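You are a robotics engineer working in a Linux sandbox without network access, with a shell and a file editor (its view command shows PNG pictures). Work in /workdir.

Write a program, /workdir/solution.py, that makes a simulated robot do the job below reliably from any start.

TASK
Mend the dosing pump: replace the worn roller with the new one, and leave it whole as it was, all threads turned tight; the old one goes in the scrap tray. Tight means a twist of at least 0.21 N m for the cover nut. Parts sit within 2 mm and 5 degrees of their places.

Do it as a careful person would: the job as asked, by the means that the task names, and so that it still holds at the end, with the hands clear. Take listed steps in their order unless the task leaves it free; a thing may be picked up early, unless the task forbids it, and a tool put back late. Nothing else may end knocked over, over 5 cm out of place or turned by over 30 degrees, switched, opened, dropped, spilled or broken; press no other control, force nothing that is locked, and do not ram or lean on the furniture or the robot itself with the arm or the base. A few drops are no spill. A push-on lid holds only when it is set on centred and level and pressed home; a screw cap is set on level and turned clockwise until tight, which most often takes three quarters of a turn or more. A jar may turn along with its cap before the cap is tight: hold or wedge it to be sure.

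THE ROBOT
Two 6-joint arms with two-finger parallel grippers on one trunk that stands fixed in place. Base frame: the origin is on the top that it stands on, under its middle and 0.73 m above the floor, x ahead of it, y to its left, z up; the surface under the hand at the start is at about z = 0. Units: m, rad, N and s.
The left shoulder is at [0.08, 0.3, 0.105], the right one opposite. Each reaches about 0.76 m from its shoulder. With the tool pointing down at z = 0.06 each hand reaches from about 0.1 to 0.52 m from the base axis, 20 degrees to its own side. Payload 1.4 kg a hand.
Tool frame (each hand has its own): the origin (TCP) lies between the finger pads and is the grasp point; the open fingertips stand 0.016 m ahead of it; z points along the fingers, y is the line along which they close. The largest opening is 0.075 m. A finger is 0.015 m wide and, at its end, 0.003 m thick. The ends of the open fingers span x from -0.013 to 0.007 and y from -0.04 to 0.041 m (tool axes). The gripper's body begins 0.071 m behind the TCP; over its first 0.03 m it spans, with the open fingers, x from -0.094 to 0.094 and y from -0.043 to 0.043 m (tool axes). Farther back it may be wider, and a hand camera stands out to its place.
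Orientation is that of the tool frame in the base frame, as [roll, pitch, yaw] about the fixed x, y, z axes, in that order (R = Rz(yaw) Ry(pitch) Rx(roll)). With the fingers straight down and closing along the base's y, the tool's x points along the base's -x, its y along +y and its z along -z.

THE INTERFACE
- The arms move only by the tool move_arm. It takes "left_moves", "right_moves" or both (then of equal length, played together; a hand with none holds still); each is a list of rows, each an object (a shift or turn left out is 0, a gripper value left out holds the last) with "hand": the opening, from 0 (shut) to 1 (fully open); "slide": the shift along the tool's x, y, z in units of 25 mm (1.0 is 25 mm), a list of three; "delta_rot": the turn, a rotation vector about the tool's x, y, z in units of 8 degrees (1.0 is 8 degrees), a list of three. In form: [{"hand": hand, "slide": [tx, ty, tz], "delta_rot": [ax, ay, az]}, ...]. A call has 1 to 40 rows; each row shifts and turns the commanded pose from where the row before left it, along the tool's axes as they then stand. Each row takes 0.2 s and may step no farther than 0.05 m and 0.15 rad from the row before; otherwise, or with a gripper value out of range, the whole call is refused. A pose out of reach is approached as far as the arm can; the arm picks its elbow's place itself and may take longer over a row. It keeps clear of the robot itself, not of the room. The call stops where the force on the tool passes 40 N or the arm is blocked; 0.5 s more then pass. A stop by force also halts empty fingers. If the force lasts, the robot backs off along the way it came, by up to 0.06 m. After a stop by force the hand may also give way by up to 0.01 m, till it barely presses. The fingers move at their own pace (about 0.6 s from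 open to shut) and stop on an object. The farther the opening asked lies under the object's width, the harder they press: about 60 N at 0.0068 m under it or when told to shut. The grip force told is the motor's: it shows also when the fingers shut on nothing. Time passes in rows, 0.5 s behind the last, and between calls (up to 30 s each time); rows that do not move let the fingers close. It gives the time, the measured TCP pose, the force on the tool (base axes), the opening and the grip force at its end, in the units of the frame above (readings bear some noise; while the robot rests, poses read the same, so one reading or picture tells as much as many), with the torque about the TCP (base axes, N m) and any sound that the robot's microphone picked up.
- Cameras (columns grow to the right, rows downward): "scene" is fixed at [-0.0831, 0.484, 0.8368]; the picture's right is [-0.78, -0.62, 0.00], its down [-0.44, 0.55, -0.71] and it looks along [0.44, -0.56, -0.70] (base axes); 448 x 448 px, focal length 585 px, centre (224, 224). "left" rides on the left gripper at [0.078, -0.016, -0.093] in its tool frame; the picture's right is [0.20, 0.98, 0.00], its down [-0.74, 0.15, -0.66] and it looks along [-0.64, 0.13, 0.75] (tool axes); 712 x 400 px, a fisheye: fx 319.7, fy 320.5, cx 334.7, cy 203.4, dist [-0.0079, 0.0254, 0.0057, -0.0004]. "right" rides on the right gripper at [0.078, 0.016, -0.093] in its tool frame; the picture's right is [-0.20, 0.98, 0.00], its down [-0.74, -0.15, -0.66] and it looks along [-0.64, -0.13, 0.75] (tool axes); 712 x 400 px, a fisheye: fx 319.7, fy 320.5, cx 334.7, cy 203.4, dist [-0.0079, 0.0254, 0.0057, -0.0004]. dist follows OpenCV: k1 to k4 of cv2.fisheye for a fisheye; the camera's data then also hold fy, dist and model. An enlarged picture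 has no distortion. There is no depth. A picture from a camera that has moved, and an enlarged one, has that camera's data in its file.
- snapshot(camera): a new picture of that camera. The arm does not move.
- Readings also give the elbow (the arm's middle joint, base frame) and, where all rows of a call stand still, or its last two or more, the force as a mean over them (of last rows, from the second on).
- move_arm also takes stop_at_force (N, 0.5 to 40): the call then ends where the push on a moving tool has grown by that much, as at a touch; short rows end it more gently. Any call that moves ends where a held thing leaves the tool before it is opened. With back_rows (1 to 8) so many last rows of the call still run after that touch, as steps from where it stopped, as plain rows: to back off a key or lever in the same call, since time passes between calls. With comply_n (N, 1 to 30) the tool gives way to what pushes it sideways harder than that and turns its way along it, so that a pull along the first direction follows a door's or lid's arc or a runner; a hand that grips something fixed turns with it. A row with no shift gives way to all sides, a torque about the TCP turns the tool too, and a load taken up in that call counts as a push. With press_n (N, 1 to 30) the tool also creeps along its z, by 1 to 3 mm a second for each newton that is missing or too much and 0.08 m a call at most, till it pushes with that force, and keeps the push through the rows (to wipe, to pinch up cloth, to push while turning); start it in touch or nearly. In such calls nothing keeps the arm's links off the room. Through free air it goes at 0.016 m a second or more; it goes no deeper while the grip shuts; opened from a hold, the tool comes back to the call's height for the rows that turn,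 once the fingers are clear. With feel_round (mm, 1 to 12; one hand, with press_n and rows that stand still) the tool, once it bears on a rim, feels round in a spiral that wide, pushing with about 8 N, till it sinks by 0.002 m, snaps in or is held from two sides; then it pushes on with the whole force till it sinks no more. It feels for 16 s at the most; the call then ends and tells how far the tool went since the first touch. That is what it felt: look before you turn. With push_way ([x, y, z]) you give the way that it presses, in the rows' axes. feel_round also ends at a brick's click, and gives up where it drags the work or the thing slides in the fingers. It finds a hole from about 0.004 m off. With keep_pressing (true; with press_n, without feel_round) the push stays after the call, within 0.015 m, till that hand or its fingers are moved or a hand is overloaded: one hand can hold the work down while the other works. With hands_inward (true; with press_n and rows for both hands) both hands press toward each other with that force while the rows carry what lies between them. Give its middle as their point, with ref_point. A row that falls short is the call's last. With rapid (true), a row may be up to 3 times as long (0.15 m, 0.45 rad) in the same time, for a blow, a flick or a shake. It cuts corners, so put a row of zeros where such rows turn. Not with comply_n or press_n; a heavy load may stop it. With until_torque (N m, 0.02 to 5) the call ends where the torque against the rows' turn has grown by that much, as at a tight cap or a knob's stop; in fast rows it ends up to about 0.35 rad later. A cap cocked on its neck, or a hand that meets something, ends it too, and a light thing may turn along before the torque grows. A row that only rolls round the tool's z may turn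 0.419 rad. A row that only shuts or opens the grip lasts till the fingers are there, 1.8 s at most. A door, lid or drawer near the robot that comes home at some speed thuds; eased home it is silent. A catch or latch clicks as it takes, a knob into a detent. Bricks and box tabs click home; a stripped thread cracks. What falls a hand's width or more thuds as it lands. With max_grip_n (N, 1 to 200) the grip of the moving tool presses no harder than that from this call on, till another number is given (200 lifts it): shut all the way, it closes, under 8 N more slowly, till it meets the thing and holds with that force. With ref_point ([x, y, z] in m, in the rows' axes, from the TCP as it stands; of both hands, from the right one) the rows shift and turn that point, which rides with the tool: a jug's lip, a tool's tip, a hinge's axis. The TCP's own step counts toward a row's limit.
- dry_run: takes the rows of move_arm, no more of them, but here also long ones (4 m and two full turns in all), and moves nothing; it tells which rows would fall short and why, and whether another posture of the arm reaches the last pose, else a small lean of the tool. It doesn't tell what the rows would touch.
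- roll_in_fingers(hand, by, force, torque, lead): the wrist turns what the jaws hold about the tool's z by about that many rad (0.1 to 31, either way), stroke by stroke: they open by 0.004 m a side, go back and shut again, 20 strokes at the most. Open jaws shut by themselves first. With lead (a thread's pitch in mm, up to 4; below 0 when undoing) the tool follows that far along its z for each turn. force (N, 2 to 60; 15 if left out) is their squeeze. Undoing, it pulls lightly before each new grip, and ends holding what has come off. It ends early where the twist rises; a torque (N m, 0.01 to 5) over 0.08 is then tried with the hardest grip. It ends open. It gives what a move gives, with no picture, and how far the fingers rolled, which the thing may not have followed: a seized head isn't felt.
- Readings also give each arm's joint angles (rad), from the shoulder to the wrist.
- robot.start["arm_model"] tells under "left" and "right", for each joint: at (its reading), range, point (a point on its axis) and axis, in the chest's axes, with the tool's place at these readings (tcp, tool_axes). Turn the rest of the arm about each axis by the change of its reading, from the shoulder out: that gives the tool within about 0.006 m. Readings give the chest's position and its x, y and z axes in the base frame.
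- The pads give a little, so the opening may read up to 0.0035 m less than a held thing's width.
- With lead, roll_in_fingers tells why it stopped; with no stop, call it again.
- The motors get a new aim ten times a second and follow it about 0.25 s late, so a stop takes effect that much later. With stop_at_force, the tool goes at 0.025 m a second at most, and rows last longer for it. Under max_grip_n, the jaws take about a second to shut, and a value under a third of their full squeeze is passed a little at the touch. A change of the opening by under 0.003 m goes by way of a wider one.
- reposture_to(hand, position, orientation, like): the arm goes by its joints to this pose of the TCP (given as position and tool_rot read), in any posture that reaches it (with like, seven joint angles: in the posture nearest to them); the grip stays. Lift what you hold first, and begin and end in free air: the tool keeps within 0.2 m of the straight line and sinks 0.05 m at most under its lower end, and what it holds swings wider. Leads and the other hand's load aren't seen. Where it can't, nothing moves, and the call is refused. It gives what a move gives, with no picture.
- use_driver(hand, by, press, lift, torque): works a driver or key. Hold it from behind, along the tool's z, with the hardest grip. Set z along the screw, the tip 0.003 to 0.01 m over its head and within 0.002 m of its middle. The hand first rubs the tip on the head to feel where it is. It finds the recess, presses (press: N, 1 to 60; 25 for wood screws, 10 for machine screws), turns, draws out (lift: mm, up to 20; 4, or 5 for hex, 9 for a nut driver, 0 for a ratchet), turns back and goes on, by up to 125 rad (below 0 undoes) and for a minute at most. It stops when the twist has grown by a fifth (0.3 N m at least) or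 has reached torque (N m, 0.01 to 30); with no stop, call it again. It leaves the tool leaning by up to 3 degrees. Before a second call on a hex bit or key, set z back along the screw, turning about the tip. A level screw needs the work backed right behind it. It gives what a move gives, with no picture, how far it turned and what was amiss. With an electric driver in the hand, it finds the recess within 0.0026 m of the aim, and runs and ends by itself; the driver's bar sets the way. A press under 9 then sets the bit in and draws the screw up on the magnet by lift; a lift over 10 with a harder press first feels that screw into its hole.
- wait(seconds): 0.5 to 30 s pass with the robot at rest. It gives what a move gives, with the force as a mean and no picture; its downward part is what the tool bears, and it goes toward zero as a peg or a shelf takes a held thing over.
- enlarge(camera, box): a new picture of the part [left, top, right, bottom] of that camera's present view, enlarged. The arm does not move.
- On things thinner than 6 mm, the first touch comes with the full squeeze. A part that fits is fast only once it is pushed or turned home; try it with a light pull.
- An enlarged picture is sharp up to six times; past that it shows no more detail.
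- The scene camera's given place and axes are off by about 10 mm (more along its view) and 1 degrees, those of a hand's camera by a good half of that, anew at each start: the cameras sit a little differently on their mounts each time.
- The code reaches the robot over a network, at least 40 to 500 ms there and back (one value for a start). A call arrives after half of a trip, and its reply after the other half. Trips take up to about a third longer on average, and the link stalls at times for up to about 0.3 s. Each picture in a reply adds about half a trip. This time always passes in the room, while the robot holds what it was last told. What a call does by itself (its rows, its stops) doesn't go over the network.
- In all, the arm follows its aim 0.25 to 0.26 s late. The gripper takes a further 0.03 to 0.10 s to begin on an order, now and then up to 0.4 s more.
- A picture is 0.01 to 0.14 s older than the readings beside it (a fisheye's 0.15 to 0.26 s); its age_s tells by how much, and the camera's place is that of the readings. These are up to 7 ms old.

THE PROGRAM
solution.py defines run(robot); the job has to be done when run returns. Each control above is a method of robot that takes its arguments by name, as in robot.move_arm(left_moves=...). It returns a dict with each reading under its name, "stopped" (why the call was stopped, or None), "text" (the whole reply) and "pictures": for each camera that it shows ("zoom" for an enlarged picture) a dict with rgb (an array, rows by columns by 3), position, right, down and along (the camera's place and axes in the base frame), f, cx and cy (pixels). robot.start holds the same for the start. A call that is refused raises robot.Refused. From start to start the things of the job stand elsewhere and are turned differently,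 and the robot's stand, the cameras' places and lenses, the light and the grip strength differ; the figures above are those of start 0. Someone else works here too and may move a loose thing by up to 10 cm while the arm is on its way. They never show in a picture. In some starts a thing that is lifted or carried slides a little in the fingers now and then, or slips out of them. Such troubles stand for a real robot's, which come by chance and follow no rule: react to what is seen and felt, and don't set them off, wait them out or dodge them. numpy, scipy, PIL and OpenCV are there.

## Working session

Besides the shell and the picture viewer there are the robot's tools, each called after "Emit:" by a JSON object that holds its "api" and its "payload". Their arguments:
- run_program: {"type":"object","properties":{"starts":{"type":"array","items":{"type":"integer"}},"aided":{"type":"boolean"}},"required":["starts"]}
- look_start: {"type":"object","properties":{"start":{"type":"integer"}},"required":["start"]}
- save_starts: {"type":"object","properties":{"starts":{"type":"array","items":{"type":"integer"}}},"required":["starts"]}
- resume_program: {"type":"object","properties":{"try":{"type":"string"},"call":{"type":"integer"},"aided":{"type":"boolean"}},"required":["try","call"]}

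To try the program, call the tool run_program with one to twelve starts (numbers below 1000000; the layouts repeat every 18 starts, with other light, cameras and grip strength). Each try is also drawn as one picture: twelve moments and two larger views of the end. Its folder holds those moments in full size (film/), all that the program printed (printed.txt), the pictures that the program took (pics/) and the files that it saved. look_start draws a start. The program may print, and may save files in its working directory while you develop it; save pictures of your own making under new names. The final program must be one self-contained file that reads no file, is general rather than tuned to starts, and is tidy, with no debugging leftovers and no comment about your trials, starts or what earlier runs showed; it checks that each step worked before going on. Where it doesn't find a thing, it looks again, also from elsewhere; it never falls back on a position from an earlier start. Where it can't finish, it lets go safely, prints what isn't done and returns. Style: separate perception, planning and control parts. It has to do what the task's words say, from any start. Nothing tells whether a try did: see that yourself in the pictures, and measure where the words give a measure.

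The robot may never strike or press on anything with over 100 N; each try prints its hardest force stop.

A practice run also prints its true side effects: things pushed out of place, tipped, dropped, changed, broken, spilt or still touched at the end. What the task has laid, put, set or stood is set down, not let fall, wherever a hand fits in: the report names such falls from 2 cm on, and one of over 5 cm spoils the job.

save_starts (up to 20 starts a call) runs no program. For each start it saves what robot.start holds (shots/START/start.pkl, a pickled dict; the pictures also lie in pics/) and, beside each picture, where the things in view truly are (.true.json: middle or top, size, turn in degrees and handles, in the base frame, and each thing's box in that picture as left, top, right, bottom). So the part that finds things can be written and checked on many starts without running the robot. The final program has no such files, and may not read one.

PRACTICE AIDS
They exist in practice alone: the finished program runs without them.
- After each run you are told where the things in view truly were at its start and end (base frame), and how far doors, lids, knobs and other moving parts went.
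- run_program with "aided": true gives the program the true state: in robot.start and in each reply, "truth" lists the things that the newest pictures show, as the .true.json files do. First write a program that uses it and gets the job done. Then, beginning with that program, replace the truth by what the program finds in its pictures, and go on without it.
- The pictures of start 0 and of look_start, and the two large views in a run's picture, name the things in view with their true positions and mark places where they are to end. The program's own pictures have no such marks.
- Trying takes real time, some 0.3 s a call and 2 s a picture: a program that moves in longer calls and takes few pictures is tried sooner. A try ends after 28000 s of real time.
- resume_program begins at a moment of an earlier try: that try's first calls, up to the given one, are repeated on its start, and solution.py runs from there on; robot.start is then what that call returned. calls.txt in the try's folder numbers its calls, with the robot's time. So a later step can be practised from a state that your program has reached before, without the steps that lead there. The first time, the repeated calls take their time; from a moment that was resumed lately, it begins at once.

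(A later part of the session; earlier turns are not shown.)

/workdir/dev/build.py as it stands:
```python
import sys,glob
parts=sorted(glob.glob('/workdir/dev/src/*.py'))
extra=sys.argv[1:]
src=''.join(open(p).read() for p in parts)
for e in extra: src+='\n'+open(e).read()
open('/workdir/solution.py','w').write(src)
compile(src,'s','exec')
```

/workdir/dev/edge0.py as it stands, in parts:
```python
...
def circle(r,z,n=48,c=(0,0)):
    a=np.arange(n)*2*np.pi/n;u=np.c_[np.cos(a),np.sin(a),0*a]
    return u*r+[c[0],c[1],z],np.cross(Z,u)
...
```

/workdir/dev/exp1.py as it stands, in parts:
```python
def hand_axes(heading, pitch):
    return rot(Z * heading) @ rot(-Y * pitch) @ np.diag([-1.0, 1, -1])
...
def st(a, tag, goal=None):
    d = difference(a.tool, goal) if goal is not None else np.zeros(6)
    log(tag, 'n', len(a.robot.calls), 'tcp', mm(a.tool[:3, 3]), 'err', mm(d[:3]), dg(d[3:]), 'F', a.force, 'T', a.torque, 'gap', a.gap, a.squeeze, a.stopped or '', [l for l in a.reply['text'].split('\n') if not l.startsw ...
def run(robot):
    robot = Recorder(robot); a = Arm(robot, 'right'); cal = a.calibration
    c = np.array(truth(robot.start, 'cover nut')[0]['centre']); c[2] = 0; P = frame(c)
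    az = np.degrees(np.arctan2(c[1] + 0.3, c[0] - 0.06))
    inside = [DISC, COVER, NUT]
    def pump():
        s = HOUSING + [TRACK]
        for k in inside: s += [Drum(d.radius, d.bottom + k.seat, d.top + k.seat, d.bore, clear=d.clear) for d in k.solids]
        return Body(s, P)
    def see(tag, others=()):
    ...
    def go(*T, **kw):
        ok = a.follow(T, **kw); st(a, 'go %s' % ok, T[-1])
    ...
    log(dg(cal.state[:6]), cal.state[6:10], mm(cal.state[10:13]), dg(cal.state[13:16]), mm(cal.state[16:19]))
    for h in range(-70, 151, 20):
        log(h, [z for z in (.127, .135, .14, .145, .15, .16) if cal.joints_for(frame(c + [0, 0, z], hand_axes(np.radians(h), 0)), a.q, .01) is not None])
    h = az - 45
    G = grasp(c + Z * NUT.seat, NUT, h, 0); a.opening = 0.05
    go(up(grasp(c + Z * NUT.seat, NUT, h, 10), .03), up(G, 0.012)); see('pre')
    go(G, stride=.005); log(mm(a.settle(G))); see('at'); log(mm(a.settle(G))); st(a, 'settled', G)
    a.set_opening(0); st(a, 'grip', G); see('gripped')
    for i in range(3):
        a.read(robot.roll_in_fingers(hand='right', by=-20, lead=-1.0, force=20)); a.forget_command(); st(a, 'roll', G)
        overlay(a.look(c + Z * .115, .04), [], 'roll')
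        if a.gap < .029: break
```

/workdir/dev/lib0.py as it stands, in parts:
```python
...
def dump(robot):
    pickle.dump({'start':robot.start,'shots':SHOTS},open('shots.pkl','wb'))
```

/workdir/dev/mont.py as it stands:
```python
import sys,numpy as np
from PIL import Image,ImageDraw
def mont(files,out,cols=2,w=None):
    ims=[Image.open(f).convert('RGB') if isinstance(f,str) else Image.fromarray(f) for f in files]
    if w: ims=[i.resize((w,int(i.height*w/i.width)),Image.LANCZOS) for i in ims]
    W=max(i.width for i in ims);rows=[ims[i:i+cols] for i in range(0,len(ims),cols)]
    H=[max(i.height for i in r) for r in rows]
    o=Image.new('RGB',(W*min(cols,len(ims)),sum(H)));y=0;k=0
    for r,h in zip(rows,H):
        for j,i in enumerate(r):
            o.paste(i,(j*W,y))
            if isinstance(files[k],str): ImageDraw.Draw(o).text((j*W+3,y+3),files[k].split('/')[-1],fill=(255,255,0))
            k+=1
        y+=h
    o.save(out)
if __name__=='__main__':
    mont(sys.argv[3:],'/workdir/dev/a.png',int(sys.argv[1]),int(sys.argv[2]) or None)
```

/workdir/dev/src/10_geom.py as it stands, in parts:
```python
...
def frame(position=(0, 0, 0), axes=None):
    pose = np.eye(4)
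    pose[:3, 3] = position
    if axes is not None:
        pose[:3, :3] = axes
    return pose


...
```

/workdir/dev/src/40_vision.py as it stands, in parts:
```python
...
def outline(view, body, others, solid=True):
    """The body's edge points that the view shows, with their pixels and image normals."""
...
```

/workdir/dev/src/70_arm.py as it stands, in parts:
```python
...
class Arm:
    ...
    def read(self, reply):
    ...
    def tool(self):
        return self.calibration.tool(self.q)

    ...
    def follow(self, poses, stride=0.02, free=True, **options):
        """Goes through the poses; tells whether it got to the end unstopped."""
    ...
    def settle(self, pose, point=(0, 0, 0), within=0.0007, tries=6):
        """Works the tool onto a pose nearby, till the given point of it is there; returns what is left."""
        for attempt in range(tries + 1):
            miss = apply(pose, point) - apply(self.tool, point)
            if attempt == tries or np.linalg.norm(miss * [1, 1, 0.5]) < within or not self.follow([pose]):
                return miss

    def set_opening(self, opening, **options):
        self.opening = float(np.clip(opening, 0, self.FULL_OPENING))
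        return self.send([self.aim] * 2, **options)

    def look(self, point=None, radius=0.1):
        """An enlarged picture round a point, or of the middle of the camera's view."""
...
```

```bash
cd /workdir; cat runs/007_start9/log.txt | cut -c1-700; ls runs/007_start9 runs/007_start9/*/; cat runs/007_start9/calls.txt | cut -c1-200
```

```text
go True n 1 tcp [ 268.8 -290.4  139. ] err [-1.2 -0.4 -1. ] [0.1 0.3 0.1] F [ 2.8 -0.2  1.2] T [0.02 0.05 0.03] gap 0.0749 0.0  []
fingers 0.9722222222222222 [ 1.9 -1.   0.3] [-0.2 -0.3  0.3]
go True n 3 tcp [ 250.4 -249.5  200. ] err [0.4 0.5 0. ] [ 0.  -0.3 -0.1] F [ 1.   0.  -2.5] T [-0.02 -0.07 -0.05] gap 0.0749 0.1  []
go True n 4 tcp [ 259.4 -125.1  180.3] err [-0.3  0.7  0.3] [0.1 0.2 0.1] F [-2.2 -2.8 -2.2] T [-0.02  0.02 -0.02] gap 0.0749 0.1  []
 see cal 0.8 525 [ 8.9 11.7  9.4] [ 0.6 -2.7  1. ]
go True n 6 tcp [258.  -40.7 170.3] err [0.7 0.1 0.3] [-0.1 -0.   0.1] F [-1.6 -4.8 -2.5] T [ 0.07 -0.02  0.04] gap 0.0749 0.1  []
 see cal 0.82 532 [-0.5  0.6 -0.5] [ 0.2  0.  -0.1]
go True n 8 tcp [ 314.9 -137.   169.5] err [-0.9  0.6 -0.5] [-0.  -0.  -0.1] F [-4.2 -1.1 -2.2] T [ 0.01 -0.05 -0.04] gap 0.0749 0.1  []
 see cal 0.73 474 [-0.1 -2.2 -1.2] [-0.3 -0.  -0.1]
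go True n 10 tcp [297.2 -94.9 155.7] err [-0.1 -2.   0.7] [-0.2  0.1 -0.1] F [-3.  -2.6 -2.6] T [ 0.07 -0.06  0.03] gap 0.0749 0.0  []
 see cal 0.78 497 [-0.3 -0.8 -0. ] [-0.   0.1 -0.1]
[-1.5  0.5  0.2  1.8 -1.4 -0.1] [ 0.008   0.0526  0.0072 -0.0026] [ 2.1 -0.9  0.5] [-0.2 -0.5  0.3] [ 1.8 -0.5  0.2]
-70 [0.127, 0.135, 0.14, 0.145, 0.15, 0.16]
-50 [0.127, 0.135, 0.14, 0.145, 0.15, 0.16]
-30 [0.127, 0.135, 0.14, 0.145, 0.15]
-10 [0.127, 0.135, 0.14, 0.145, 0.15]
10 [0.127, 0.135, 0.14, 0.145]
30 [0.127, 0.135, 0.14]
50 [0.127, 0.135, 0.14]
70 [0.127, 0.135, 0.14, 0.145]
90 [0.127, 0.135, 0.14, 0.145, 0.15]
110 [0.127, 0.135, 0.14, 0.145, 0.15]
130 [0.127, 0.135, 0.14, 0.145, 0.15, 0.16]
150 [0.127, 0.135, 0.14, 0.145, 0.15, 0.16]
go True n 12 tcp [334.4 -59.3 140. ] err [-0.6  0.7  0.5] [ 0.1 -0.4  0.3] F [-5.3 -3.4 -3.6] T [ 0.04 -0.09 -0.04] gap 0.05 0.0  []
 see pre 0.71 431 [-2.5 -1.2 -1. ] [-0.1  0.3  0.1]
go True n 14 tcp [334.4 -61.  126.8] err [-0.6 -1.  -0.7] [-0.5  0.2  0. ] F [2.  1.6 1.2] T [-0.07  0.03 -0.02] gap 0.05 0.0  []
[-0.   0.3  1.1]
 see at 0.71 423 [-0.2  0.   0.4] [ 0.1 -0.   0. ]
[-0.2  0.3 -0.6]
settled n 20 tcp [335.2 -60.3 128.1] err [ 0.2 -0.3  0.6] [ 0.  0. -0.] F [3.1 2.1 1.6] T [ 0.06 -0.01  0.  ] gap 0.05 0.0  []
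grip n 21 tcp [334.1 -60.9 128.4] err [-0.9 -0.9  0.9] [-0.1  0.3 -0.1] F [1.74 0.95 0.24] T [-0.07  0.12  0.02] gap 0.0266 51.0  []
 see gripped 0.7 388 [-0.3 -0.7 -0. ] [-0.  0. -0.]
roll n 23 tcp [334.8 -62.5 142.1] err [-0.2 -2.5 14.6] [ 0.9 -0.9 44.1] F [2.3 1.6 1. ] T [-0.02 -0.01 -0.01] gap 0.0749 0.1 the force on the tool changed by as much as was asked; the commanded pose is now the measured one ['stopped: the force on the tool changed by as much as was asked; the commanded pose is now the measured one', 'fingers rolled: -0.157', 'strokes: 1']
roll n 25 tcp [335.7 -61.2 144.8] err [ 0.7 -1.2 17.3] [ 1.3 -1.4 44.3] F [0.97 0.63 0.83] T [-0.02  0.   -0.03] gap 0.0 10.6 the jaws are shut, and hold nothing ['fingers rolled: 0.0', 'strokes: 0', 'stopped: the jaws are shut, and hold nothing']
runs/007_start9:
calls.pkl
calls.txt
film
film.png
log.txt
ov
pics
printed.txt
solution.py

runs/007_start9/film/:
00_0s.png
01_7s.png
02_7s.png
03_15s.png
04_22s.png
05_22s.png
06_28s.png
07_28s.png
08_66s.png
09_72s.png
10_72s.png
11_73s.png

runs/007_start9/ov/:
001_fingers.jpg
002_cal.jpg
003_cal.jpg
004_cal.jpg
005_cal.jpg
006_pre.jpg
007_at.jpg
008_gripped.jpg
009_roll.jpg
010_roll.jpg

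runs/007_start9/pics/:
000_left.json
000_left.png
000_right.json
000_right.png
000_scene.json
000_scene.png
002_zoom.json
002_zoom.png
006_zoom.json
006_zoom.png
008_zoom.json
008_zoom.png
011_zoom.json
011_zoom.png
013_zoom.json
013_zoom.png
016_zoom.json
016_zoom.png
022_zoom.json
022_zoom.png
026_zoom.json
026_zoom.png
029_zoom.json
029_zoom.png
032_zoom.json
032_zoom.png
1 2.3 s move_arm
2 2.5 s enlarge
3 4.6 s move_arm
4 7.0 s move_arm
5 7.2 s enlarge
6 10.6 s move_arm
7 10.9 s enlarge
8 15.4 s move_arm
9 15.7 s enlarge
10 18.4 s move_arm
11 18.6 s enlarge
12 22.0 s move_arm
13 22.2 s enlarge
14 24.1 s move_arm
15 25.2 s move_arm
16 26.4 s move_arm
17 27.6 s move_arm
18 27.8 s enlarge
19 29.3 s move_arm
20 30.4 s move_arm
21 32.3 s move_arm
22 32.5 s enlarge
23 66.2 s roll_in_fingers
24 66.4 s enlarge
25 72.4 s roll_in_fingers
26 72.7 s enlarge
```

View /workdir/start0/pics/000_scene.png

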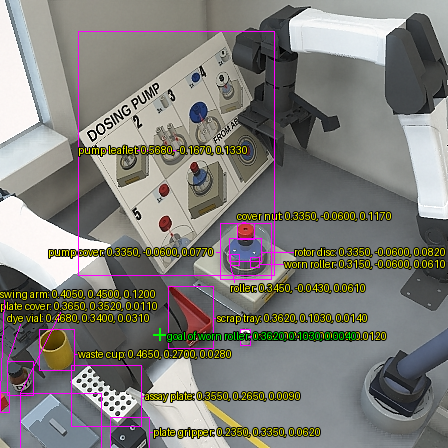

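```bash
cd /workdir; cat > dev/devtools.py <<'EOF'


# ---------------------------------------------------------------- development only
import pickle, sys, os
np.set_printoptions(precision=4, suppress=True, linewidth=200)
def load_calls(path):
    out = []
    with open(path, 'rb') as f:
        while True:
            try: name, kw, r = pickle.load(f)
            except EOFError: return out
            out.append((name, kw, r))
def decoded(r):
    r = dict(r)
    r['pictures'] = {c: {**p, 'rgb': cv2.imdecode(p['rgb'], cv2.IMREAD_UNCHANGED)} for c, p in r.get('pictures', {}).items()}
    return r
class Recorder:
    """records calls; with replay=(run dir, n) the first n calls come from that run's record"""
    def __init__(s, robot, replay=None):
        s.robot, s.Refused, s.calls = robot, robot.Refused if robot else RuntimeError, []
        s.old = load_calls('/workdir/runs/%s/calls.pkl' % replay[0])[:replay[1] + 1] if replay else []
        s.start = decoded(s.old[0][2]) if s.old else robot.start
        s.file = open('calls.pkl', 'wb'); s.keep('start', {}, s.start); s.last = s.start
    def keep(s, name, kw, r):
        r = dict(r)
        r['pictures'] = {c: {**p, 'rgb': cv2.imencode('.png', np.asarray(p['rgb']))[1]} for c, p in r.get('pictures', {}).items()}
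        pickle.dump((name, kw, r), s.file); s.file.flush()
    def __getattr__(s, name):
        def call(**kw):
            n = len(s.calls) + 1
            if n < len(s.old):
                assert s.old[n][0] == name, ('replay differs', n, s.old[n][0], name)
                r = decoded(s.old[n][2])
            elif s.robot is None: raise SystemExit('end of record')
            else: r = getattr(s.robot, name)(**kw)
            s.keep(name, kw, r); s.calls.append(name); s.last = r; return r
        return call
LOG = None
def log(*a):
    global LOG
    if LOG is None: LOG = open('log.txt', 'w')
    print(*a, file=LOG, flush=True)
def mm(v): return (np.asarray(v) * 1e3).round(1)
def dg(v): return np.degrees(v).round(1)
COUNT = [0]
def overlay(view, bodies, tag, others=(), solid=True):
    im = np.ascontiguousarray(view.rgb).copy()
    for b, col in zip(bodies, [(0, 255, 0), (255, 0, 255), (0, 255, 255), (255, 255, 0)] * 3):
        for p in outline(view, b, others, solid)[1]: cv2.circle(im, (int(p[0] * 16), int(p[1] * 16)), 16, col, -1, cv2.LINE_AA, 4)
    COUNT[0] += 1; os.makedirs('ov', exist_ok=True)
    cv2.imwrite(f'ov/{COUNT[0]:03d}_{tag}.jpg', im[..., ::-1], [cv2.IMWRITE_JPEG_QUALITY, 88])
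def truth(r, name): return [t for t in r.get('truth', []) if t['name'] == name]
def tr(r, name): return [(mm(t['centre']), t.get('yaw'), t.get('tilt')) for t in truth(r, name)]
EOF
python3 - <<'EOF'
s=open('/workdir/dev/exp1.py').read()
s=s[:s.index("    for i in range(3):\n        a.read(robot.roll")]
s=s.replace("Recorder(robot)","Recorder(robot, ('007_start9', 22))")
s+='''    log('J range', a.chain.low, a.chain.high, a.q)
    z = G[2, 3]
    def at(h, z): return frame(np.r_[c[:2], z], hand_axes(np.radians(h), 0))
    def arc(h0, h1, z0, z1): return [at(h0 + (h1 - h0) * k, z0 + (z1 - z0) * k) for k in np.linspace(0, 1, 2 + int(abs(h1 - h0) / 7))[1:]]
    def nut(tag):
        overlay(a.look(c + Z * .115, .04), [], tag); log('   nut', tr(robot.last, 'cover nut'), tr(robot.last, 'pump cover'))
    for k in range(4):
        a.follow(arc(h + 5 * k, h + 5 * k + 5, z, z), free=False); st(a, 'turn', at(h + 5 * k + 5, z)); nut('t')
    h0, h1 = h + 20, h + 100
    for i in range(8):
        a.follow(arc(h0, h1, z, z + .0003), free=False); st(a, 'turn', at(h1, z)); nut('t')
        a.follow([at(h1, z + .004)], free=False); st(a, 'pull', at(h1, z)); nut('t')
        if a.tool[2, 3] > z + .003 and i > 0: break
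        a.follow([at(h1, z)], free=False)
        a.set_opening(.038); h0 = h - 20
        a.follow(arc(h1, h0, z, z)); a.settle(at(h0, z), within=.001); st(a, 'back', at(h0, z)); a.set_opening(0); st(a, 'grip', at(h0, z))
'''
open('/workdir/dev/exp2.py','w').write(s)
EOF
python3 dev/build.py dev/devtools.py dev/exp2.py
```

```text
(no output)
```

Emit:
{"api": "resume_program", "payload": {"try": "007_start9", "call": 22, "aided": true}}

```text
start 9: the program ran to its end; ended at 225 s after 80 calls; force stops 0; side effects: rp nut is still touched; picture: runs/008_start9/film.png
truly, at the start (base frame, m): roller middle [0.22, 0.081, 0.012], turned 32.0 degrees; roller middle [0.345, -0.077, 0.061], turned -90.0 degrees; rotor disc middle [0.335, -0.06, 0.082], turned -90.0 degrees; pump cover middle [0.335, -0.06, 0.077], turned -90.0 degrees; cover nut middle [0.335, -0.06, 0.117], turned -90.0 degrees; worn roller middle [0.315, -0.06, 0.061], turned -90.0 degrees; scrap top [0.329, 0.12, 0.004], turned -86.0 degrees; waste cup middle [0.465, 0.27, 0.028], turned -90.0 degrees; assay plate middle [0.355, 0.265, 0.009], turned -90.0 degrees; dye vial middle [0.468, 0.34, 0.031], turned -90.0 degrees; plate cover middle [0.365, 0.352, 0.011], turned -90.0 degrees; swing arm middle [0.405, 0.45, 0.12], turned to 0.0 degrees (shut 0.0, open 90.0); plate gripper middle [0.235, 0.335, 0.062], turned 90.0 degrees; scrap tray middle [0.329, 0.12, 0.014], turned -86.0 degrees; pump leaflet middle [0.515, 0.011, 0.133], turned -90.0 degrees; deck leaflet middle [0.594, 0.582, 0.133], turned -90.0 degrees
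truly, at the end (base frame, m): roller middle [0.22, 0.081, 0.012], turned 32.0 degrees; roller middle [0.345, -0.077, 0.061], turned -90.0 degrees; rotor disc middle [0.335, -0.06, 0.082], turned -90.0 degrees; pump cover middle [0.335, -0.06, 0.077], turned -90.0 degrees; cover nut middle [0.335, -0.06, 0.12], turned 130.0 degrees; worn roller middle [0.315, -0.06, 0.061], turned -90.0 degrees; scrap top [0.329, 0.12, 0.004], turned -86.0 degrees; waste cup middle [0.465, 0.27, 0.028], turned -90.0 degrees; assay plate middle [0.355, 0.265, 0.009], turned -90.0 degrees; dye vial middle [0.468, 0.34, 0.031], turned -90.0 degrees; plate cover middle [0.365, 0.352, 0.011], turned -90.0 degrees; swing arm middle [0.405, 0.45, 0.12], turned to 0.0 degrees (shut 0.0, open 90.0); plate gripper middle [0.235, 0.335, 0.062], turned 90.0 degrees; pump leaflet middle [0.515, 0.011, 0.133], turned -90.0 degrees; scrap tray middle [0.329, 0.12, 0.014], turned -86.0 degrees; deck leaflet middle [0.594, 0.582, 0.133], turned -90.0 degrees
truly, parts that move: swing arm turns from 0 (shut) to 90 (open) degrees: 0 at the start, 0 to 0 on the way, 0 at the end
```

```bash
cd /workdir; tail -n +30 runs/008_start9/log.txt | cut -c1-260; ls runs/008_start9/ov
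```

```text
[-0.2  0.3 -0.6]
settled n 20 tcp [335.2 -60.3 128.1] err [ 0.2 -0.3  0.6] [ 0.  0. -0.] F [3.1 2.1 1.6] T [ 0.06 -0.01  0.  ] gap 0.05 0.0  []
grip n 21 tcp [334.1 -60.9 128.4] err [-0.9 -0.9  0.9] [-0.1  0.3 -0.1] F [1.74 0.95 0.24] T [-0.07  0.12  0.02] gap 0.0266 51.0  []
 see gripped 0.7 388 [-0.3 -0.7 -0. ] [-0.  0. -0.]
J range [-2.5831 -1.5359  0.0349 -1.5359  0.0349 -2.0595] [3.0194 2.0595 3.0543 1.5359 3.1067 2.0595] [0.668  0.4833 1.1933 1.4279 1.5919 0.7105]
turn n 23 tcp [334.5 -60.1 127.9] err [-0.5 -0.1  0.4] [ 0.1 -0.1 -1. ] F [-0.6 -0.2  0. ] T [-0.16  0.2  -0.14] gap 0.0266 50.6  []
   nut [(array([335., -60., 117.]), -86.0, 0)] [(array([335., -60.,  77.]), -90.0, 0)]
turn n 25 tcp [334.  -60.4 128.2] err [-1.  -0.4  0.7] [ 0.1  0.  -0.6] F [-2.4 -2.1  0. ] T [-0.02  0.13 -0.13] gap 0.0266 51.0  []
   nut [(array([335., -60., 117.]), -81.0, 0)] [(array([335., -60.,  77.]), -90.0, 0)]
turn n 27 tcp [333.6 -60.6 128. ] err [-1.4 -0.6  0.5] [ 0.   0.1 -0.6] F [-4.  -3.9  0.7] T [-0.16  0.02 -0.1 ] gap 0.0266 51.2  []
   nut [(array([335., -60., 117.]), -76.0, 0)] [(array([335., -60.,  77.]), -90.0, 0)]
turn n 29 tcp [333.7 -60.7 128.3] err [-1.3 -0.7  0.8] [-0.  -0.  -0.4] F [-4.8 -4.3  0.3] T [-0.09 -0.02 -0.06] gap 0.0266 51.0  []
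   nut [(array([335., -60., 117.]), -70.0, 0)] [(array([335., -60.,  77.]), -90.0, 0)]
turn n 31 tcp [335.1 -60.4 129. ] err [ 0.1 -0.4  1.5] [ 0.  -0.4 -0.5] F [1.4 2.4 2.5] T [ 0.03 -0.02 -0.06] gap 0.0266 51.0  []
   nut [(array([335., -60., 117.]), 10.0, 0)] [(array([335., -60.,  77.]), -90.0, 0)]
pull n 33 tcp [334.5 -60.7 129.2] err [-0.5 -0.7  1.7] [-0.2 -0.1 -0.5] F [-4.2 -4.6 -5. ] T [ 0.25 -0.33 -0.05] gap 0.0266 51.4  []
   nut [(array([335., -60., 117.]), 10.0, 0)] [(array([335., -60.,  77.]), -90.0, 0)]
back n 38 tcp [335.6 -60.7 127. ] err [ 0.6 -0.7 -0.5] [-0.2 -0.1 -0.2] F [-3.7 -1.2 -4. ] T [ 0.05 -0.06  0.02] gap 0.0378 0.1  []
grip n 39 tcp [335.4 -61.3 127.4] err [ 0.4 -1.3 -0.1] [-0.3 -0.1 -0.1] F [ 1.04  1.64 -0.4 ] T [ 0.07 -0.07  0.04] gap 0.0263 51.0  []
turn n 40 tcp [335.3 -58.7 128.2] err [0.3 1.3 0.7] [ 0.2 -0.1 -0.7] F [3.3 3.2 2.3] T [-0.02 -0.32 -0.06] gap 0.0259 51.0  []
   nut [(array([335., -60., 118.]), 128.0, 0)] [(array([335., -60.,  77.]), -90.0, 0)]
pull n 42 tcp [334.4 -59.7 128.5] err [-0.6  0.3  1. ] [-0.   0.1 -0.6] F [-1.9 -3.5 -7.7] T [ 0.07 -0.13 -0.06] gap 0.0259 50.9  []
   nut [(array([335., -60., 118.]), 128.0, 0)] [(array([335., -60.,  77.]), -90.0, 0)]
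back n 47 tcp [334.5 -60.  126.1] err [-0.5  0.  -1.4] [-0.1  0.2 -0. ] F [-0.3 -0.2 -1.5] T [-0.04 -0.01  0.  ] gap 0.0382 0.0  []
grip n 48 tcp [334.4 -60.5 126.5] err [-0.6 -0.5 -1. ] [-0.3  0.1 -0.1] F [ 1.67  1.96 -0.19] T [-0.04 -0.11 -0.01] gap 0.0256 51.0  []
turn n 49 tcp [335.3 -59.8 127.1] err [ 0.3  0.2 -0.4] [-0.   0.1 -1.1] F [2.2 2.2 1.8] T [ 0.21 -0.18 -0.07] gap 0.0252 51.3  []
   nut [(array([335., -60., 118.]), -110.0, 0)] [(array([335., -60.,  77.]), -90.0, 0)]
pull n 51 tcp [334.5 -60.3 127.6] err [-0.5 -0.3  0.1] [-0.2  0.2 -0.9] F [-3.  -3.5 -8.1] T [ 0.45 -0.51 -0.12] gap 0.0252 51.1  []
   nut [(array([335., -60., 118.]), -109.0, 0)] [(array([335., -60.,  77.]), -90.0, 0)]
back n 56 tcp [335.2 -59.3 126.8] err [ 0.2  0.7 -0.7] [-0.  -0.1  0.1] F [8.3 6.2 3.6] T [-0.02  0.13  0.07] gap 0.0382 0.0  []
grip n 57 tcp [335.  -60.7 127. ] err [-0.  -0.7 -0.5] [-0.  -0.2  0. ] F [4.5  4.   2.52] T [-0.21  0.04  0.07] gap 0.0266 50.7  []
turn n 58 tcp [335.6 -59.6 128.6] err [0.6 0.4 1.1] [ 0.4 -0.3 -0.7] F [4.9 5.6 3.3] T [-0.03 -0.14 -0.09] gap 0.0266 51.1  []
   nut [(array([335., -60., 118.]), 11.0, 0)] [(array([335., -60.,  77.]), -90.0, 0)]
pull n 60 tcp [334.5 -59.9 128.3] err [-0.5  0.1  0.8] [ 0.  -0.  -0.6] F [-3.4 -5.3 -6.7] T [ 0.13 -0.39 -0.09] gap 0.0266 51.4  []
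   nut [(array([335., -60., 118.]), 11.0, 0)] [(array([335., -60.,  77.]), -90.0, 0)]
back n 64 tcp [334.7 -59.1 127.1] err [-0.3  0.9 -0.4] [ 0.2 -0.2  0.5] F [1.6 2.4 1.6] T [-0.03 -0.02  0.04] gap 0.0378 0.1  []
grip n 65 tcp [334.2 -60.5 127.1] err [-0.8 -0.5 -0.4] [-0.1 -0.1  0.2] F [4.31 3.78 1.89] T [-0.12  0.06  0.07] gap 0.0263 51.5  []
turn n 66 tcp [335.2 -60.  128. ] err [0.2 0.  0.5] [ 0.2 -0.2 -0.7] F [3.1 2.8 2.2] T [-0.07 -0.2  -0.09] gap 0.0263 51.1  []
   nut [(array([335., -60., 119.]), 129.0, 0)] [(array([335., -60.,  77.]), -90.0, 0)]
pull n 68 tcp [334.5 -60.5 128.2] err [-0.5 -0.5  0.7] [-0.2  0.  -0.6] F [-3.8 -5.8 -7.1] T [ 0.14 -0.41 -0.04] gap 0.0263 50.7  []
   nut [(array([335., -60., 119.]), 129.0, 0)] [(array([335., -60.,  77.]), -90.0, 0)]
back n 75 tcp [334.9 -60.4 127.7] err [-0.1 -0.4  0.2] [ 0.  -0.   0.1] F [-2.  -1.1 -2.3] T [ 0.   -0.04 -0.05] gap 0.0382 0.1  []
grip n 76 tcp [334.8 -60.9 127.7] err [-0.2 -0.9  0.2] [-0.1  0.   0.1] F [-2.38 -1.24 -0.46] T [-0.01 -0.16 -0.01] gap 0.0252 51.2  []
turn n 77 tcp [335.1 -58.7 128.8] err [0.1 1.3 1.3] [ 0.4 -0.2 -0.8] F [4.1 3.8 2.7] T [ 0.04 -0.03 -0.09] gap 0.0252 50.9  []
   nut [(array([335., -60., 119.]), -109.0, 0)] [(array([335., -60.,  77.]), -90.0, 0)]
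pull n 79 tcp [334.6 -59.5 128.9] err [-0.4  0.5  1.4] [ 0.2 -0.  -0.7] F [-4.4 -4.7 -6.7] T [ 0.19 -0.46 -0.08] gap 0.0252 50.8  []
   nut [(array([335., -60., 119.]), -109.0, 0)] [(array([335., -60.,  77.]), -90.0, 0)]
back n 84 tcp [334.4 -60.6 127. ] err [-0.6 -0.6 -0.5] [-0.2  0.1 -0. ] F [-1.2 -0.1 -0.9] T [-0.02 -0.03  0.03] gap 0.0382 0.1  []
grip n 85 tcp [334.8 -61.1 127.1] err [-0.2 -1.1 -0.4] [-0.2  0.1 -0.2] F [-0.2   0.58 -0.48] T [ 0.16 -0.2  -0.04] gap 0.0266 50.7  []
turn n 86 tcp [335.5 -59.4 128.1] err [0.5 0.6 0.6] [ 0.3 -0.2 -0.7] F [4.2 4.3 3.3] T [-0.19  0.02 -0.08] gap 0.0266 51.2  []
   nut [(array([335., -60., 119.]), 11.0, 0)] [(array([335., -60.,  77.]), -90.0, 0)]
pull n 88 tcp [334.5 -59.7 128.4] err [-0.5  0.3  0.9] [-0.   0.1 -0.6] F [-3.9 -5.4 -8. ] T [ 0.23 -0.49 -0.04] gap 0.0266 50.9  []
   nut [(array([335., -60., 119.]), 11.0, 0)] [(array([335., -60.,  77.]), -90.0, 0)]
back n 93 tcp [335.2 -59.7 127.3] err [ 0.2  0.3 -0.2] [-0.1 -0.   0. ] F [3.5 3.4 2. ] T [-0.01  0.05  0.04] gap 0.0374 0.1  []
grip n 94 tcp [334.7 -60.5 127.5] err [-0.3 -0.5 -0. ] [-0.2  0.1  0.1] F [3.36 3.22 1.35] T [-0.06 -0.03  0.01] gap 0.0263 51.0  []
turn n 95 tcp [335.3 -59.7 128.3] err [0.3 0.3 0.8] [ 0.4  0.  -0.6] F [0.3 0.7 0.2] T [-0.05 -0.05  0.  ] gap 0.0263 50.8  []
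   nut [(array([335., -60., 120.]), 129.0, 0)] [(array([335., -60.,  77.]), -90.0, 0)]
pull n 97 tcp [334.6 -60.2 128.4] err [-0.4 -0.2  0.9] [ 0.   0.2 -0.3] F [-3.9 -3.4 -5.8] T [ 0.05 -0.14 -0.02] gap 0.0263 51.3  []
   nut [(array([335., -60., 120.]), 129.0, 0)] [(array([335., -60.,  77.]), -90.0, 0)]
back n 101 tcp [335.4 -60.1 126.5] err [ 0.4 -0.1 -1. ] [-0.  -0.3  0.4] F [4.6 4.3 2.2] T [-0.05  0.06  0.05] gap 0.0382 0.1  []
grip n 102 tcp [335.2 -60.9 126.5] err [ 0.2 -0.9 -1. ] [-0.3 -0.2  0. ] F [3.86 3.59 1.65] T [-0.08  0.07  0.06] gap 0.0256 50.8  []
001_fingers.jpg
002_cal.jpg
003_cal.jpg
004_cal.jpg
005_cal.jpg
006_pre.jpg
007_at.jpg
008_gripped.jpg
009_t.jpg
010_t.jpg
011_t.jpg
012_t.jpg
013_t.jpg
014_t.jpg
015_t.jpg
016_t.jpg
017_t.jpg
018_t.jpg
019_t.jpg
020_t.jpg
021_t.jpg
022_t.jpg
023_t.jpg
024_t.jpg
025_t.jpg
026_t.jpg
027_t.jpg
028_t.jpg
```

```bash
cd /workdir; python3 - <<'EOF'
s=open('/workdir/dev/exp2.py').read()
s=s.replace("('007_start9', 22)","('008_start9', 102)").replace("for i in range(8):","for i in range(30):")
s+='''    go(at(h1, z + .015)); nut('off')
'''
open('/workdir/dev/exp2.py','w').write(s)
EOF
python3 dev/build.py dev/devtools.py dev/exp2.py; python3 dev/mont.py 3 500 runs/008_start9/ov/0{08,09,13,15,17,27}*.jpg
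```

```text
(no output)
```

Emit:
{"api": "resume_program", "payload": {"try": "008_start9", "call": 102, "aided": true}}

```text
start 9: the program ran to its end; ended at 595 s after 146 calls; force stops 0; side effects: rp nut is still touched; picture: runs/009_start9/film.png
truly, at the start (base frame, m): roller middle [0.22, 0.081, 0.012], turned 32.0 degrees; roller middle [0.345, -0.077, 0.061], turned -90.0 degrees; rotor disc middle [0.335, -0.06, 0.082], turned -90.0 degrees; pump cover middle [0.335, -0.06, 0.077], turned -90.0 degrees; cover nut middle [0.335, -0.06, 0.117], turned -90.0 degrees; worn roller middle [0.315, -0.06, 0.061], turned -90.0 degrees; scrap top [0.329, 0.12, 0.004], turned -86.0 degrees; waste cup middle [0.465, 0.27, 0.028], turned -90.0 degrees; assay plate middle [0.355, 0.265, 0.009], turned -90.0 degrees; dye vial middle [0.468, 0.34, 0.031], turned -90.0 degrees; plate cover middle [0.365, 0.352, 0.011], turned -90.0 degrees; swing arm middle [0.405, 0.45, 0.12], turned to 0.0 degrees (shut 0.0, open 90.0); plate gripper middle [0.235, 0.335, 0.062], turned 90.0 degrees; scrap tray middle [0.329, 0.12, 0.014], turned -86.0 degrees; pump leaflet middle [0.515, 0.011, 0.133], turned -90.0 degrees; deck leaflet middle [0.594, 0.582, 0.133], turned -90.0 degrees
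truly, at the end (base frame, m): roller middle [0.22, 0.081, 0.012], turned 32.0 degrees; roller middle [0.345, -0.077, 0.061], turned -90.0 degrees; rotor disc middle [0.335, -0.06, 0.082], turned -90.0 degrees; pump cover middle [0.335, -0.06, 0.077], turned -91.0 degrees; cover nut middle [0.335, -0.059, 0.141], turned 86.0 degrees; worn roller middle [0.315, -0.06, 0.061], turned -90.0 degrees; scrap top [0.329, 0.12, 0.004], turned -86.0 degrees; waste cup middle [0.465, 0.27, 0.028], turned -90.0 degrees; assay plate middle [0.355, 0.265, 0.009], turned -90.0 degrees; dye vial middle [0.468, 0.34, 0.031], turned -90.0 degrees; plate cover middle [0.365, 0.352, 0.011], turned -90.0 degrees; swing arm middle [0.405, 0.45, 0.12], turned to 0.0 degrees (shut 0.0, open 90.0); plate gripper middle [0.235, 0.335, 0.062], turned 90.0 degrees; pump leaflet middle [0.515, 0.011, 0.133], turned -90.0 degrees; scrap tray middle [0.329, 0.12, 0.014], turned -86.0 degrees; deck leaflet middle [0.594, 0.582, 0.133], turned -90.0 degrees
truly, parts that move: swing arm turns from 0 (shut) to 90 (open) degrees: 0 at the start, 0 to 0 on the way, 0 at the end
```

View /workdir/dev/a.png

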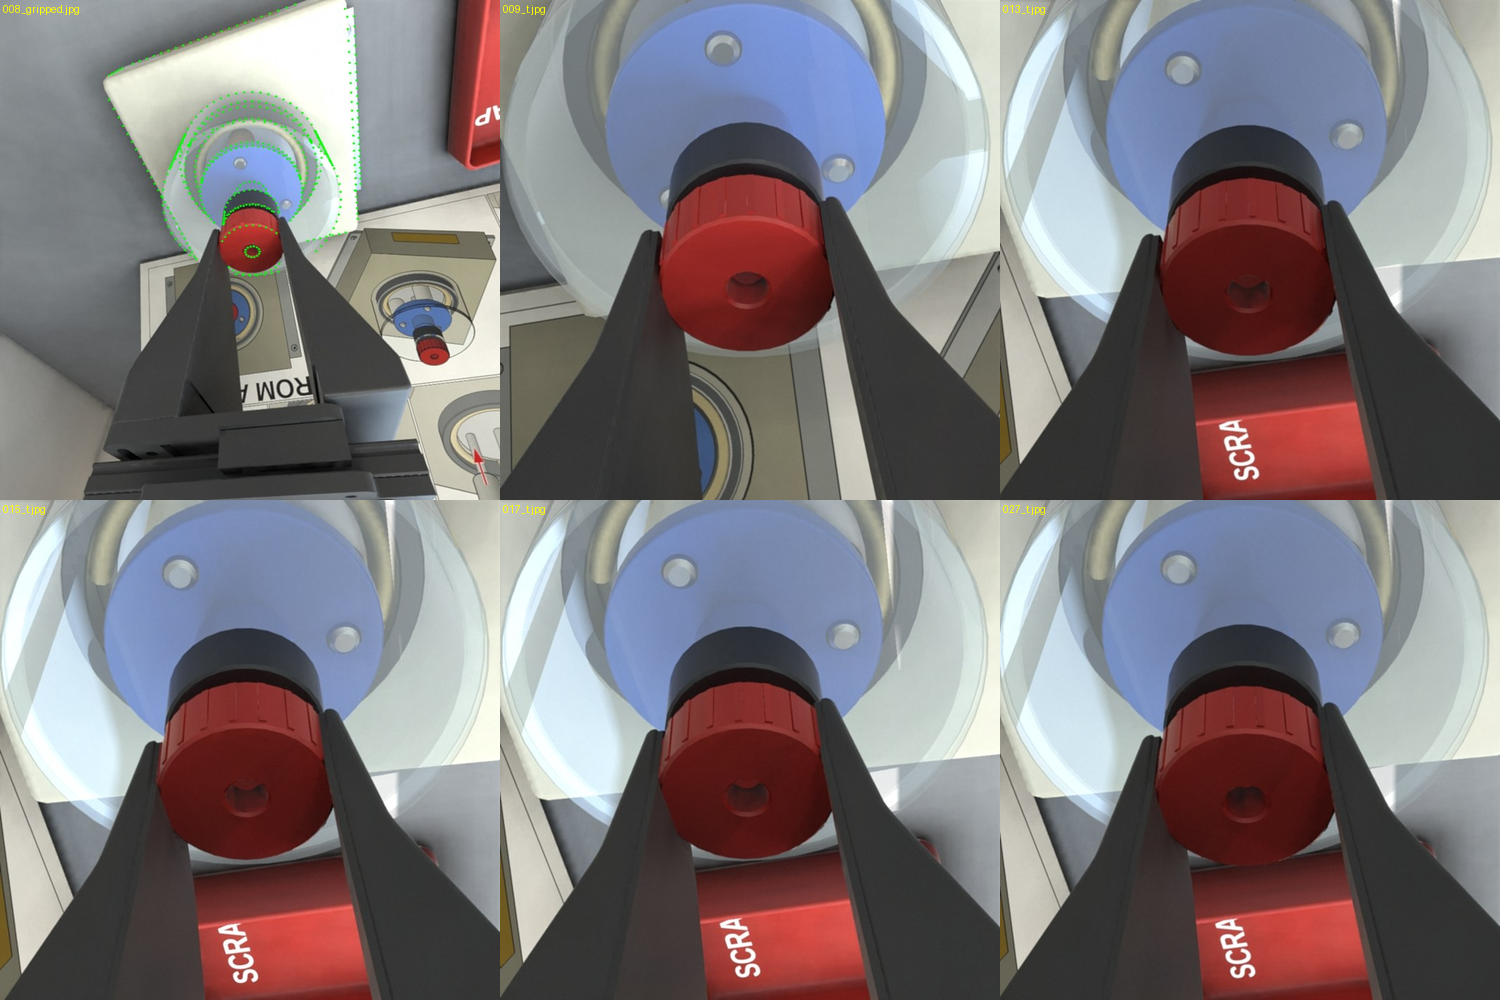

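```bash
cd /workdir; grep -v "^back\|^grip" runs/009_start9/log.txt | tail -n +68 | cut -c1-200; ls runs/009_start9/ov | tail -5
```

```text
pull n 88 tcp [334.5 -59.7 128.4] err [-0.5  0.3  0.9] [-0.   0.1 -0.6] F [-3.9 -5.4 -8. ] T [ 0.23 -0.49 -0.04] gap 0.0266 50.9  []
   nut [(array([335., -60., 119.]), 11.0, 0)] [(array([335., -60.,  77.]), -90.0, 0)]
turn n 95 tcp [335.3 -59.7 128.3] err [0.3 0.3 0.8] [ 0.4  0.  -0.6] F [0.3 0.7 0.2] T [-0.05 -0.05  0.  ] gap 0.0263 50.8  []
   nut [(array([335., -60., 120.]), 129.0, 0)] [(array([335., -60.,  77.]), -90.0, 0)]
pull n 97 tcp [334.6 -60.2 128.4] err [-0.4 -0.2  0.9] [ 0.   0.2 -0.3] F [-3.9 -3.4 -5.8] T [ 0.05 -0.14 -0.02] gap 0.0263 51.3  []
   nut [(array([335., -60., 120.]), 129.0, 0)] [(array([335., -60.,  77.]), -90.0, 0)]
turn n 103 tcp [335.5 -59.1 127.6] err [0.5 0.9 0.1] [ 0.6  0.3 -1.2] F [3.1 3.7 1. ] T [ 0.21 -0.54 -0.09] gap 0.0252 50.7  []
   nut [(array([335., -60., 120.]), -108.0, 0)] [(array([335., -60.,  77.]), -90.0, 0)]
pull n 105 tcp [334.5 -59.9 128.2] err [-0.5  0.1  0.7] [ 0.2  0.4 -0.8] F [-4.1 -4.1 -9.3] T [ 0.22 -0.42 -0.07] gap 0.0252 51.4  []
   nut [(array([335., -60., 120.]), -108.0, 0)] [(array([335., -60.,  77.]), -90.0, 0)]
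turn n 111 tcp [335.4 -60.1 128.2] err [ 0.4 -0.1  0.7] [ 0.3  0.2 -1.4] F [3.9 4.7 3. ] T [ 0.1  -0.32 -0.08] gap 0.0266 51.4  []
   nut [(array([335., -60., 120.]), 11.0, 0)] [(array([335., -60.,  77.]), -90.0, 0)]
pull n 113 tcp [334.8 -60.4 128.9] err [-0.2 -0.4  1.4] [ 0.   0.2 -1. ] F [-1.2 -3.  -5.1] T [ 0.2  -0.35 -0.11] gap 0.0266 50.6  []
   nut [(array([335., -60., 120.]), 11.0, 0)] [(array([335., -60.,  77.]), -90.0, 0)]
turn n 120 tcp [336.2 -60.2 129.2] err [ 1.2 -0.2  1.7] [ 0.4 -0.1 -0.8] F [7.3 8.  5.5] T [-0.37  0.12 -0.1 ] gap 0.0263 51.2  []
   nut [(array([335., -60., 121.]), 130.0, 0)] [(array([335., -60.,  77.]), -90.0, 0)]
pull n 122 tcp [334.7 -60.3 129.1] err [-0.3 -0.3  1.6] [-0.1  0.1 -0.3] F [-4.7 -5.2 -7. ] T [ 0.12 -0.22 -0.01] gap 0.0263 50.9  []
   nut [(array([335., -60., 121.]), 130.0, 0)] [(array([335., -60.,  77.]), -90.0, 0)]
turn n 129 tcp [335.6 -59.  128.8] err [0.6 1.  1.3] [ 0.8  0.2 -0.5] F [2.9 2.3 2. ] T [-0.31  0.22 -0.09] gap 0.0252 51.1  []
   nut [(array([335., -60., 121.]), -108.0, 0)] [(array([335., -60.,  77.]), -90.0, 0)]
pull n 131 tcp [334.8 -59.1 129. ] err [-0.2  0.9  1.5] [ 0.4  0.4 -0.3] F [-4.2 -6.5 -6.6] T [ 0.26 -0.29 -0.04] gap 0.0252 50.8  []
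   nut [(array([335., -60., 121.]), -107.0, 0)] [(array([335., -60.,  77.]), -90.0, 0)]
turn n 138 tcp [335.8 -59.5 128.7] err [0.8 0.5 1.2] [ 0.3 -0.  -0.6] F [4.2 4.9 3.2] T [-0.17  0.   -0.15] gap 0.0266 51.0  []
   nut [(array([335., -60., 121.]), 13.0, 0)] [(array([335., -60.,  77.]), -90.0, 0)]
pull n 140 tcp [334.8 -59.6 128.9] err [-0.2  0.4  1.4] [ 0.   0.  -0.3] F [-1.7 -2.  -5.6] T [ 0.15 -0.24 -0.05] gap 0.0266 51.1  []
   nut [(array([335., -60., 121.]), 13.0, 0)] [(array([335., -60.,  77.]), -90.0, 0)]
turn n 148 tcp [335.9 -60.1 127.9] err [ 0.9 -0.1  0.4] [ 0.1 -0.  -0.9] F [3.6 5.2 2.5] T [-0.14 -0.22 -0.08] gap 0.0266 51.0  []
   nut [(array([335., -60., 122.]), 131.0, 0)] [(array([335., -60.,  77.]), -90.0, 0)]
pull n 150 tcp [334.8 -60.3 128.3] err [-0.2 -0.3  0.8] [-0.1  0.1 -0.5] F [-1.6 -1.4 -6.4] T [ 0.04 -0.2  -0.11] gap 0.0266 50.8  []
   nut [(array([335., -60., 122.]), 131.0, 0)] [(array([335., -60.,  77.]), -90.0, 0)]
turn n 158 tcp [335.1 -58.8 128.3] err [0.1 1.2 0.8] [ 0.4  0.  -0.8] F [4.1 3.6 2.4] T [-0.02  0.03 -0.1 ] gap 0.0252 51.5  []
   nut [(array([335., -60., 122.]), -108.0, 0)] [(array([335., -60.,  77.]), -90.0, 0)]
pull n 160 tcp [334.5 -59.5 128.8] err [-0.5  0.5  1.3] [ 0.2  0.1 -0.6] F [-3.2 -5.7 -8.6] T [ 0.15 -0.14 -0.09] gap 0.0252 51.2  []
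   nut [(array([335., -60., 122.]), -108.0, 0)] [(array([335., -60.,  77.]), -90.0, 0)]
turn n 167 tcp [335.6 -59.4 128.2] err [0.6 0.6 0.7] [ 0.2 -0.1 -0.7] F [0.5 2.7 0.3] T [-0.07 -0.28 -0.11] gap 0.0266 51.2  []
   nut [(array([335., -60., 122.]), 12.0, 0)] [(array([335., -60.,  77.]), -90.0, 0)]
pull n 169 tcp [334.6 -59.6 128.4] err [-0.4  0.4  0.9] [ 0.   0.  -0.6] F [ -5.4  -6.8 -10. ] T [ 0.12 -0.45 -0.09] gap 0.0266 51.1  []
   nut [(array([335., -60., 122.]), 12.0, 0)] [(array([335., -60.,  77.]), -90.0, 0)]
turn n 176 tcp [335.7 -59.4 128. ] err [0.7 0.6 0.5] [ 0.1  0.  -1. ] F [2.3 3.8 1.3] T [ 0.02 -0.27 -0.1 ] gap 0.0263 50.9  []
   nut [(array([335., -60., 123.]), 130.0, 0)] [(array([335., -60.,  77.]), -90.0, 0)]
pull n 178 tcp [334.7 -59.9 128.7] err [-0.3  0.1  1.2] [-0.1  0.2 -0.6] F [-4.1 -2.8 -9. ] T [ 0.11 -0.49 -0.03] gap 0.0263 51.2  []
   nut [(array([335., -60., 123.]), 130.0, 0)] [(array([335., -60.,  77.]), -90.0, 0)]
turn n 185 tcp [335.3 -59.4 128.7] err [0.3 0.6 1.2] [ 0.7  0.2 -0.9] F [3.6 3.8 3.6] T [-0.17  0.19 -0.15] gap 0.0252 51.3  []
   nut [(array([335., -60., 123.]), -108.0, 0)] [(array([335., -60.,  77.]), -90.0, 0)]
pull n 187 tcp [334.7 -59.7 129.2] err [-0.3  0.3  1.7] [ 0.4  0.3 -0.7] F [-3.9 -5.  -6.4] T [ 0.32 -0.32 -0.04] gap 0.0252 50.6  []
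   nut [(array([335., -60., 123.]), -108.0, 0)] [(array([335., -60.,  77.]), -90.0, 0)]
turn n 194 tcp [335.  -56.6 128.8] err [0.  3.4 1.3] [ 2.  -0.1 -7.1] F [2.9 5.2 3.2] T [-0.15  0.1  -1.  ] gap 0.0256 51.5  []
   nut [(array([335., -60., 123.]), -29.0, 0)] [(array([335., -60.,  77.]), -90.0, 0)]
pull n 196 tcp [335.4 -57.  129.7] err [0.4 3.  2.2] [-0.3  0.3  6.5] F [2.1 5.9 1.9] T [ 0.05 -0.08 -0.07] gap 0.0259 50.7  []
   nut [(array([335., -60., 124.]), -21.0, 1)] [(array([335., -60.,  77.]), -90.0, 0)]
turn n 208 tcp [335.  -58.8 127.7] err [0.  1.2 0.2] [ 0.3 -0.  -0.4] F [3.2 3.2 3.2] T [-0.01  0.05 -0.03] gap 0.0266 50.6  []
   nut [(array([335., -60., 123.]), 91.0, 1)] [(array([335., -60.,  77.]), -91.0, 0)]
pull n 210 tcp [334.9 -59.8 128.2] err [-0.1  0.2  0.7] [ 0.  -0.  -0.3] F [ 0.6  1.4 -0.7] T [0.05 0.03 0.  ] gap 0.0266 51.1  []
   nut [(array([335., -60., 123.]), 91.0, 1)] [(array([335., -60.,  77.]), -91.0, 0)]
turn n 217 tcp [334.5 -52.3 128.1] err [-0.5  7.7  0.6] [ 2.3  0.1 -3.2] F [3.  5.  3.2] T [-0.07 -0.07 -0.43] gap 0.0248 50.7  []
   nut [(array([335., -60., 123.]), 162.0, 0)] [(array([335., -60.,  77.]), -91.0, 0)]
pull n 219 tcp [334.  -53.2 128.4] err [-1.   6.8  0.9] [ 1.8  0.3 -0.8] F [-2.8 -1.7 -3.8] T [ 0.08 -0.04 -0.09] gap 0.0248 51.3  []
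   nut [(array([335., -60., 123.]), 164.0, 0)] [(array([335., -60.,  77.]), -91.0, 0)]
turn n 225 tcp [334.8 -54.7 127.7] err [-0.2  5.3  0.2] [ 2.3 -0.2 -6. ] F [3.4 5.  3.5] T [-0.09  0.16 -0.89] gap 0.0256 51.2  []
   nut [(array([335., -60., 123.]), -120.0, 0)] [(array([335., -60.,  77.]), -91.0, 0)]
pull n 227 tcp [334.2 -55.8 128.2] err [-0.8  4.2  0.7] [ 1.1  0.2 -2.5] F [-2.8 -3.8 -3.4] T [ 0.07 -0.06 -0.05] gap 0.0256 51.5  []
   nut [(array([335., -60., 123.]), -115.0, 1)] [(array([335., -60.,  77.]), -91.0, 0)]
turn n 234 tcp [334.8 -53.9 128.3] err [-0.2  6.1  0.8] [ 1.9 -0.3 -4.8] F [2.5 5.7 2. ] T [-0.07  0.17 -0.7 ] gap 0.0263 51.0  []
   nut [(array([335., -60., 123.]), -38.0, 0)] [(array([335., -60.,  77.]), -91.0, 0)]
pull n 236 tcp [334.4 -54.8 129.9] err [-0.6  5.2  2.4] [ 1.5  0.1 -1.5] F [-2.5 -1.7 -4. ] T [ 0.07 -0.05 -0.04] gap 0.0263 51.1  []
   nut [(array([335., -60., 124.]), -34.0, 0)] [(array([335., -60.,  77.]), -91.0, 0)]
turn n 243 tcp [335.4 -59.1 128.2] err [0.4 0.9 0.7] [ 0.1  0.2 -0.7] F [3.3 3.5 1.9] T [ 0.01  0.02 -0.08] gap 0.0266 51.4  []
   nut [(array([335., -60., 123.]), 86.0, 1)] [(array([335., -60.,  77.]), -91.0, 0)]
pull n 245 tcp [334.5 -59.4 130.7] err [-0.5  0.6  3.2] [ 0.1  0.1 -0.5] F [ 1.   0.4 -1.4] T [ 0.07 -0.01 -0.06] gap 0.0266 50.5  []
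   nut [(array([335., -60., 125.]), 86.0, 0)] [(array([335., -60.,  77.]), -91.0, 0)]
go True n 247 tcp [334.5 -58.3 146. ] err [-0.5  1.7  3.5] [ 0.7 -0.3 -0.2] F [-2.9 -3.2 -1.5] T [ 0.06 -0.03 -0.01] gap 0.0266 50.6  []
   nut [(array([335., -59., 141.]), 86.0, 1)] [(array([335., -60.,  77.]), -91.0, 0)]
057_t.jpg
058_t.jpg
059_t.jpg
060_t.jpg
061_off.jpg
```

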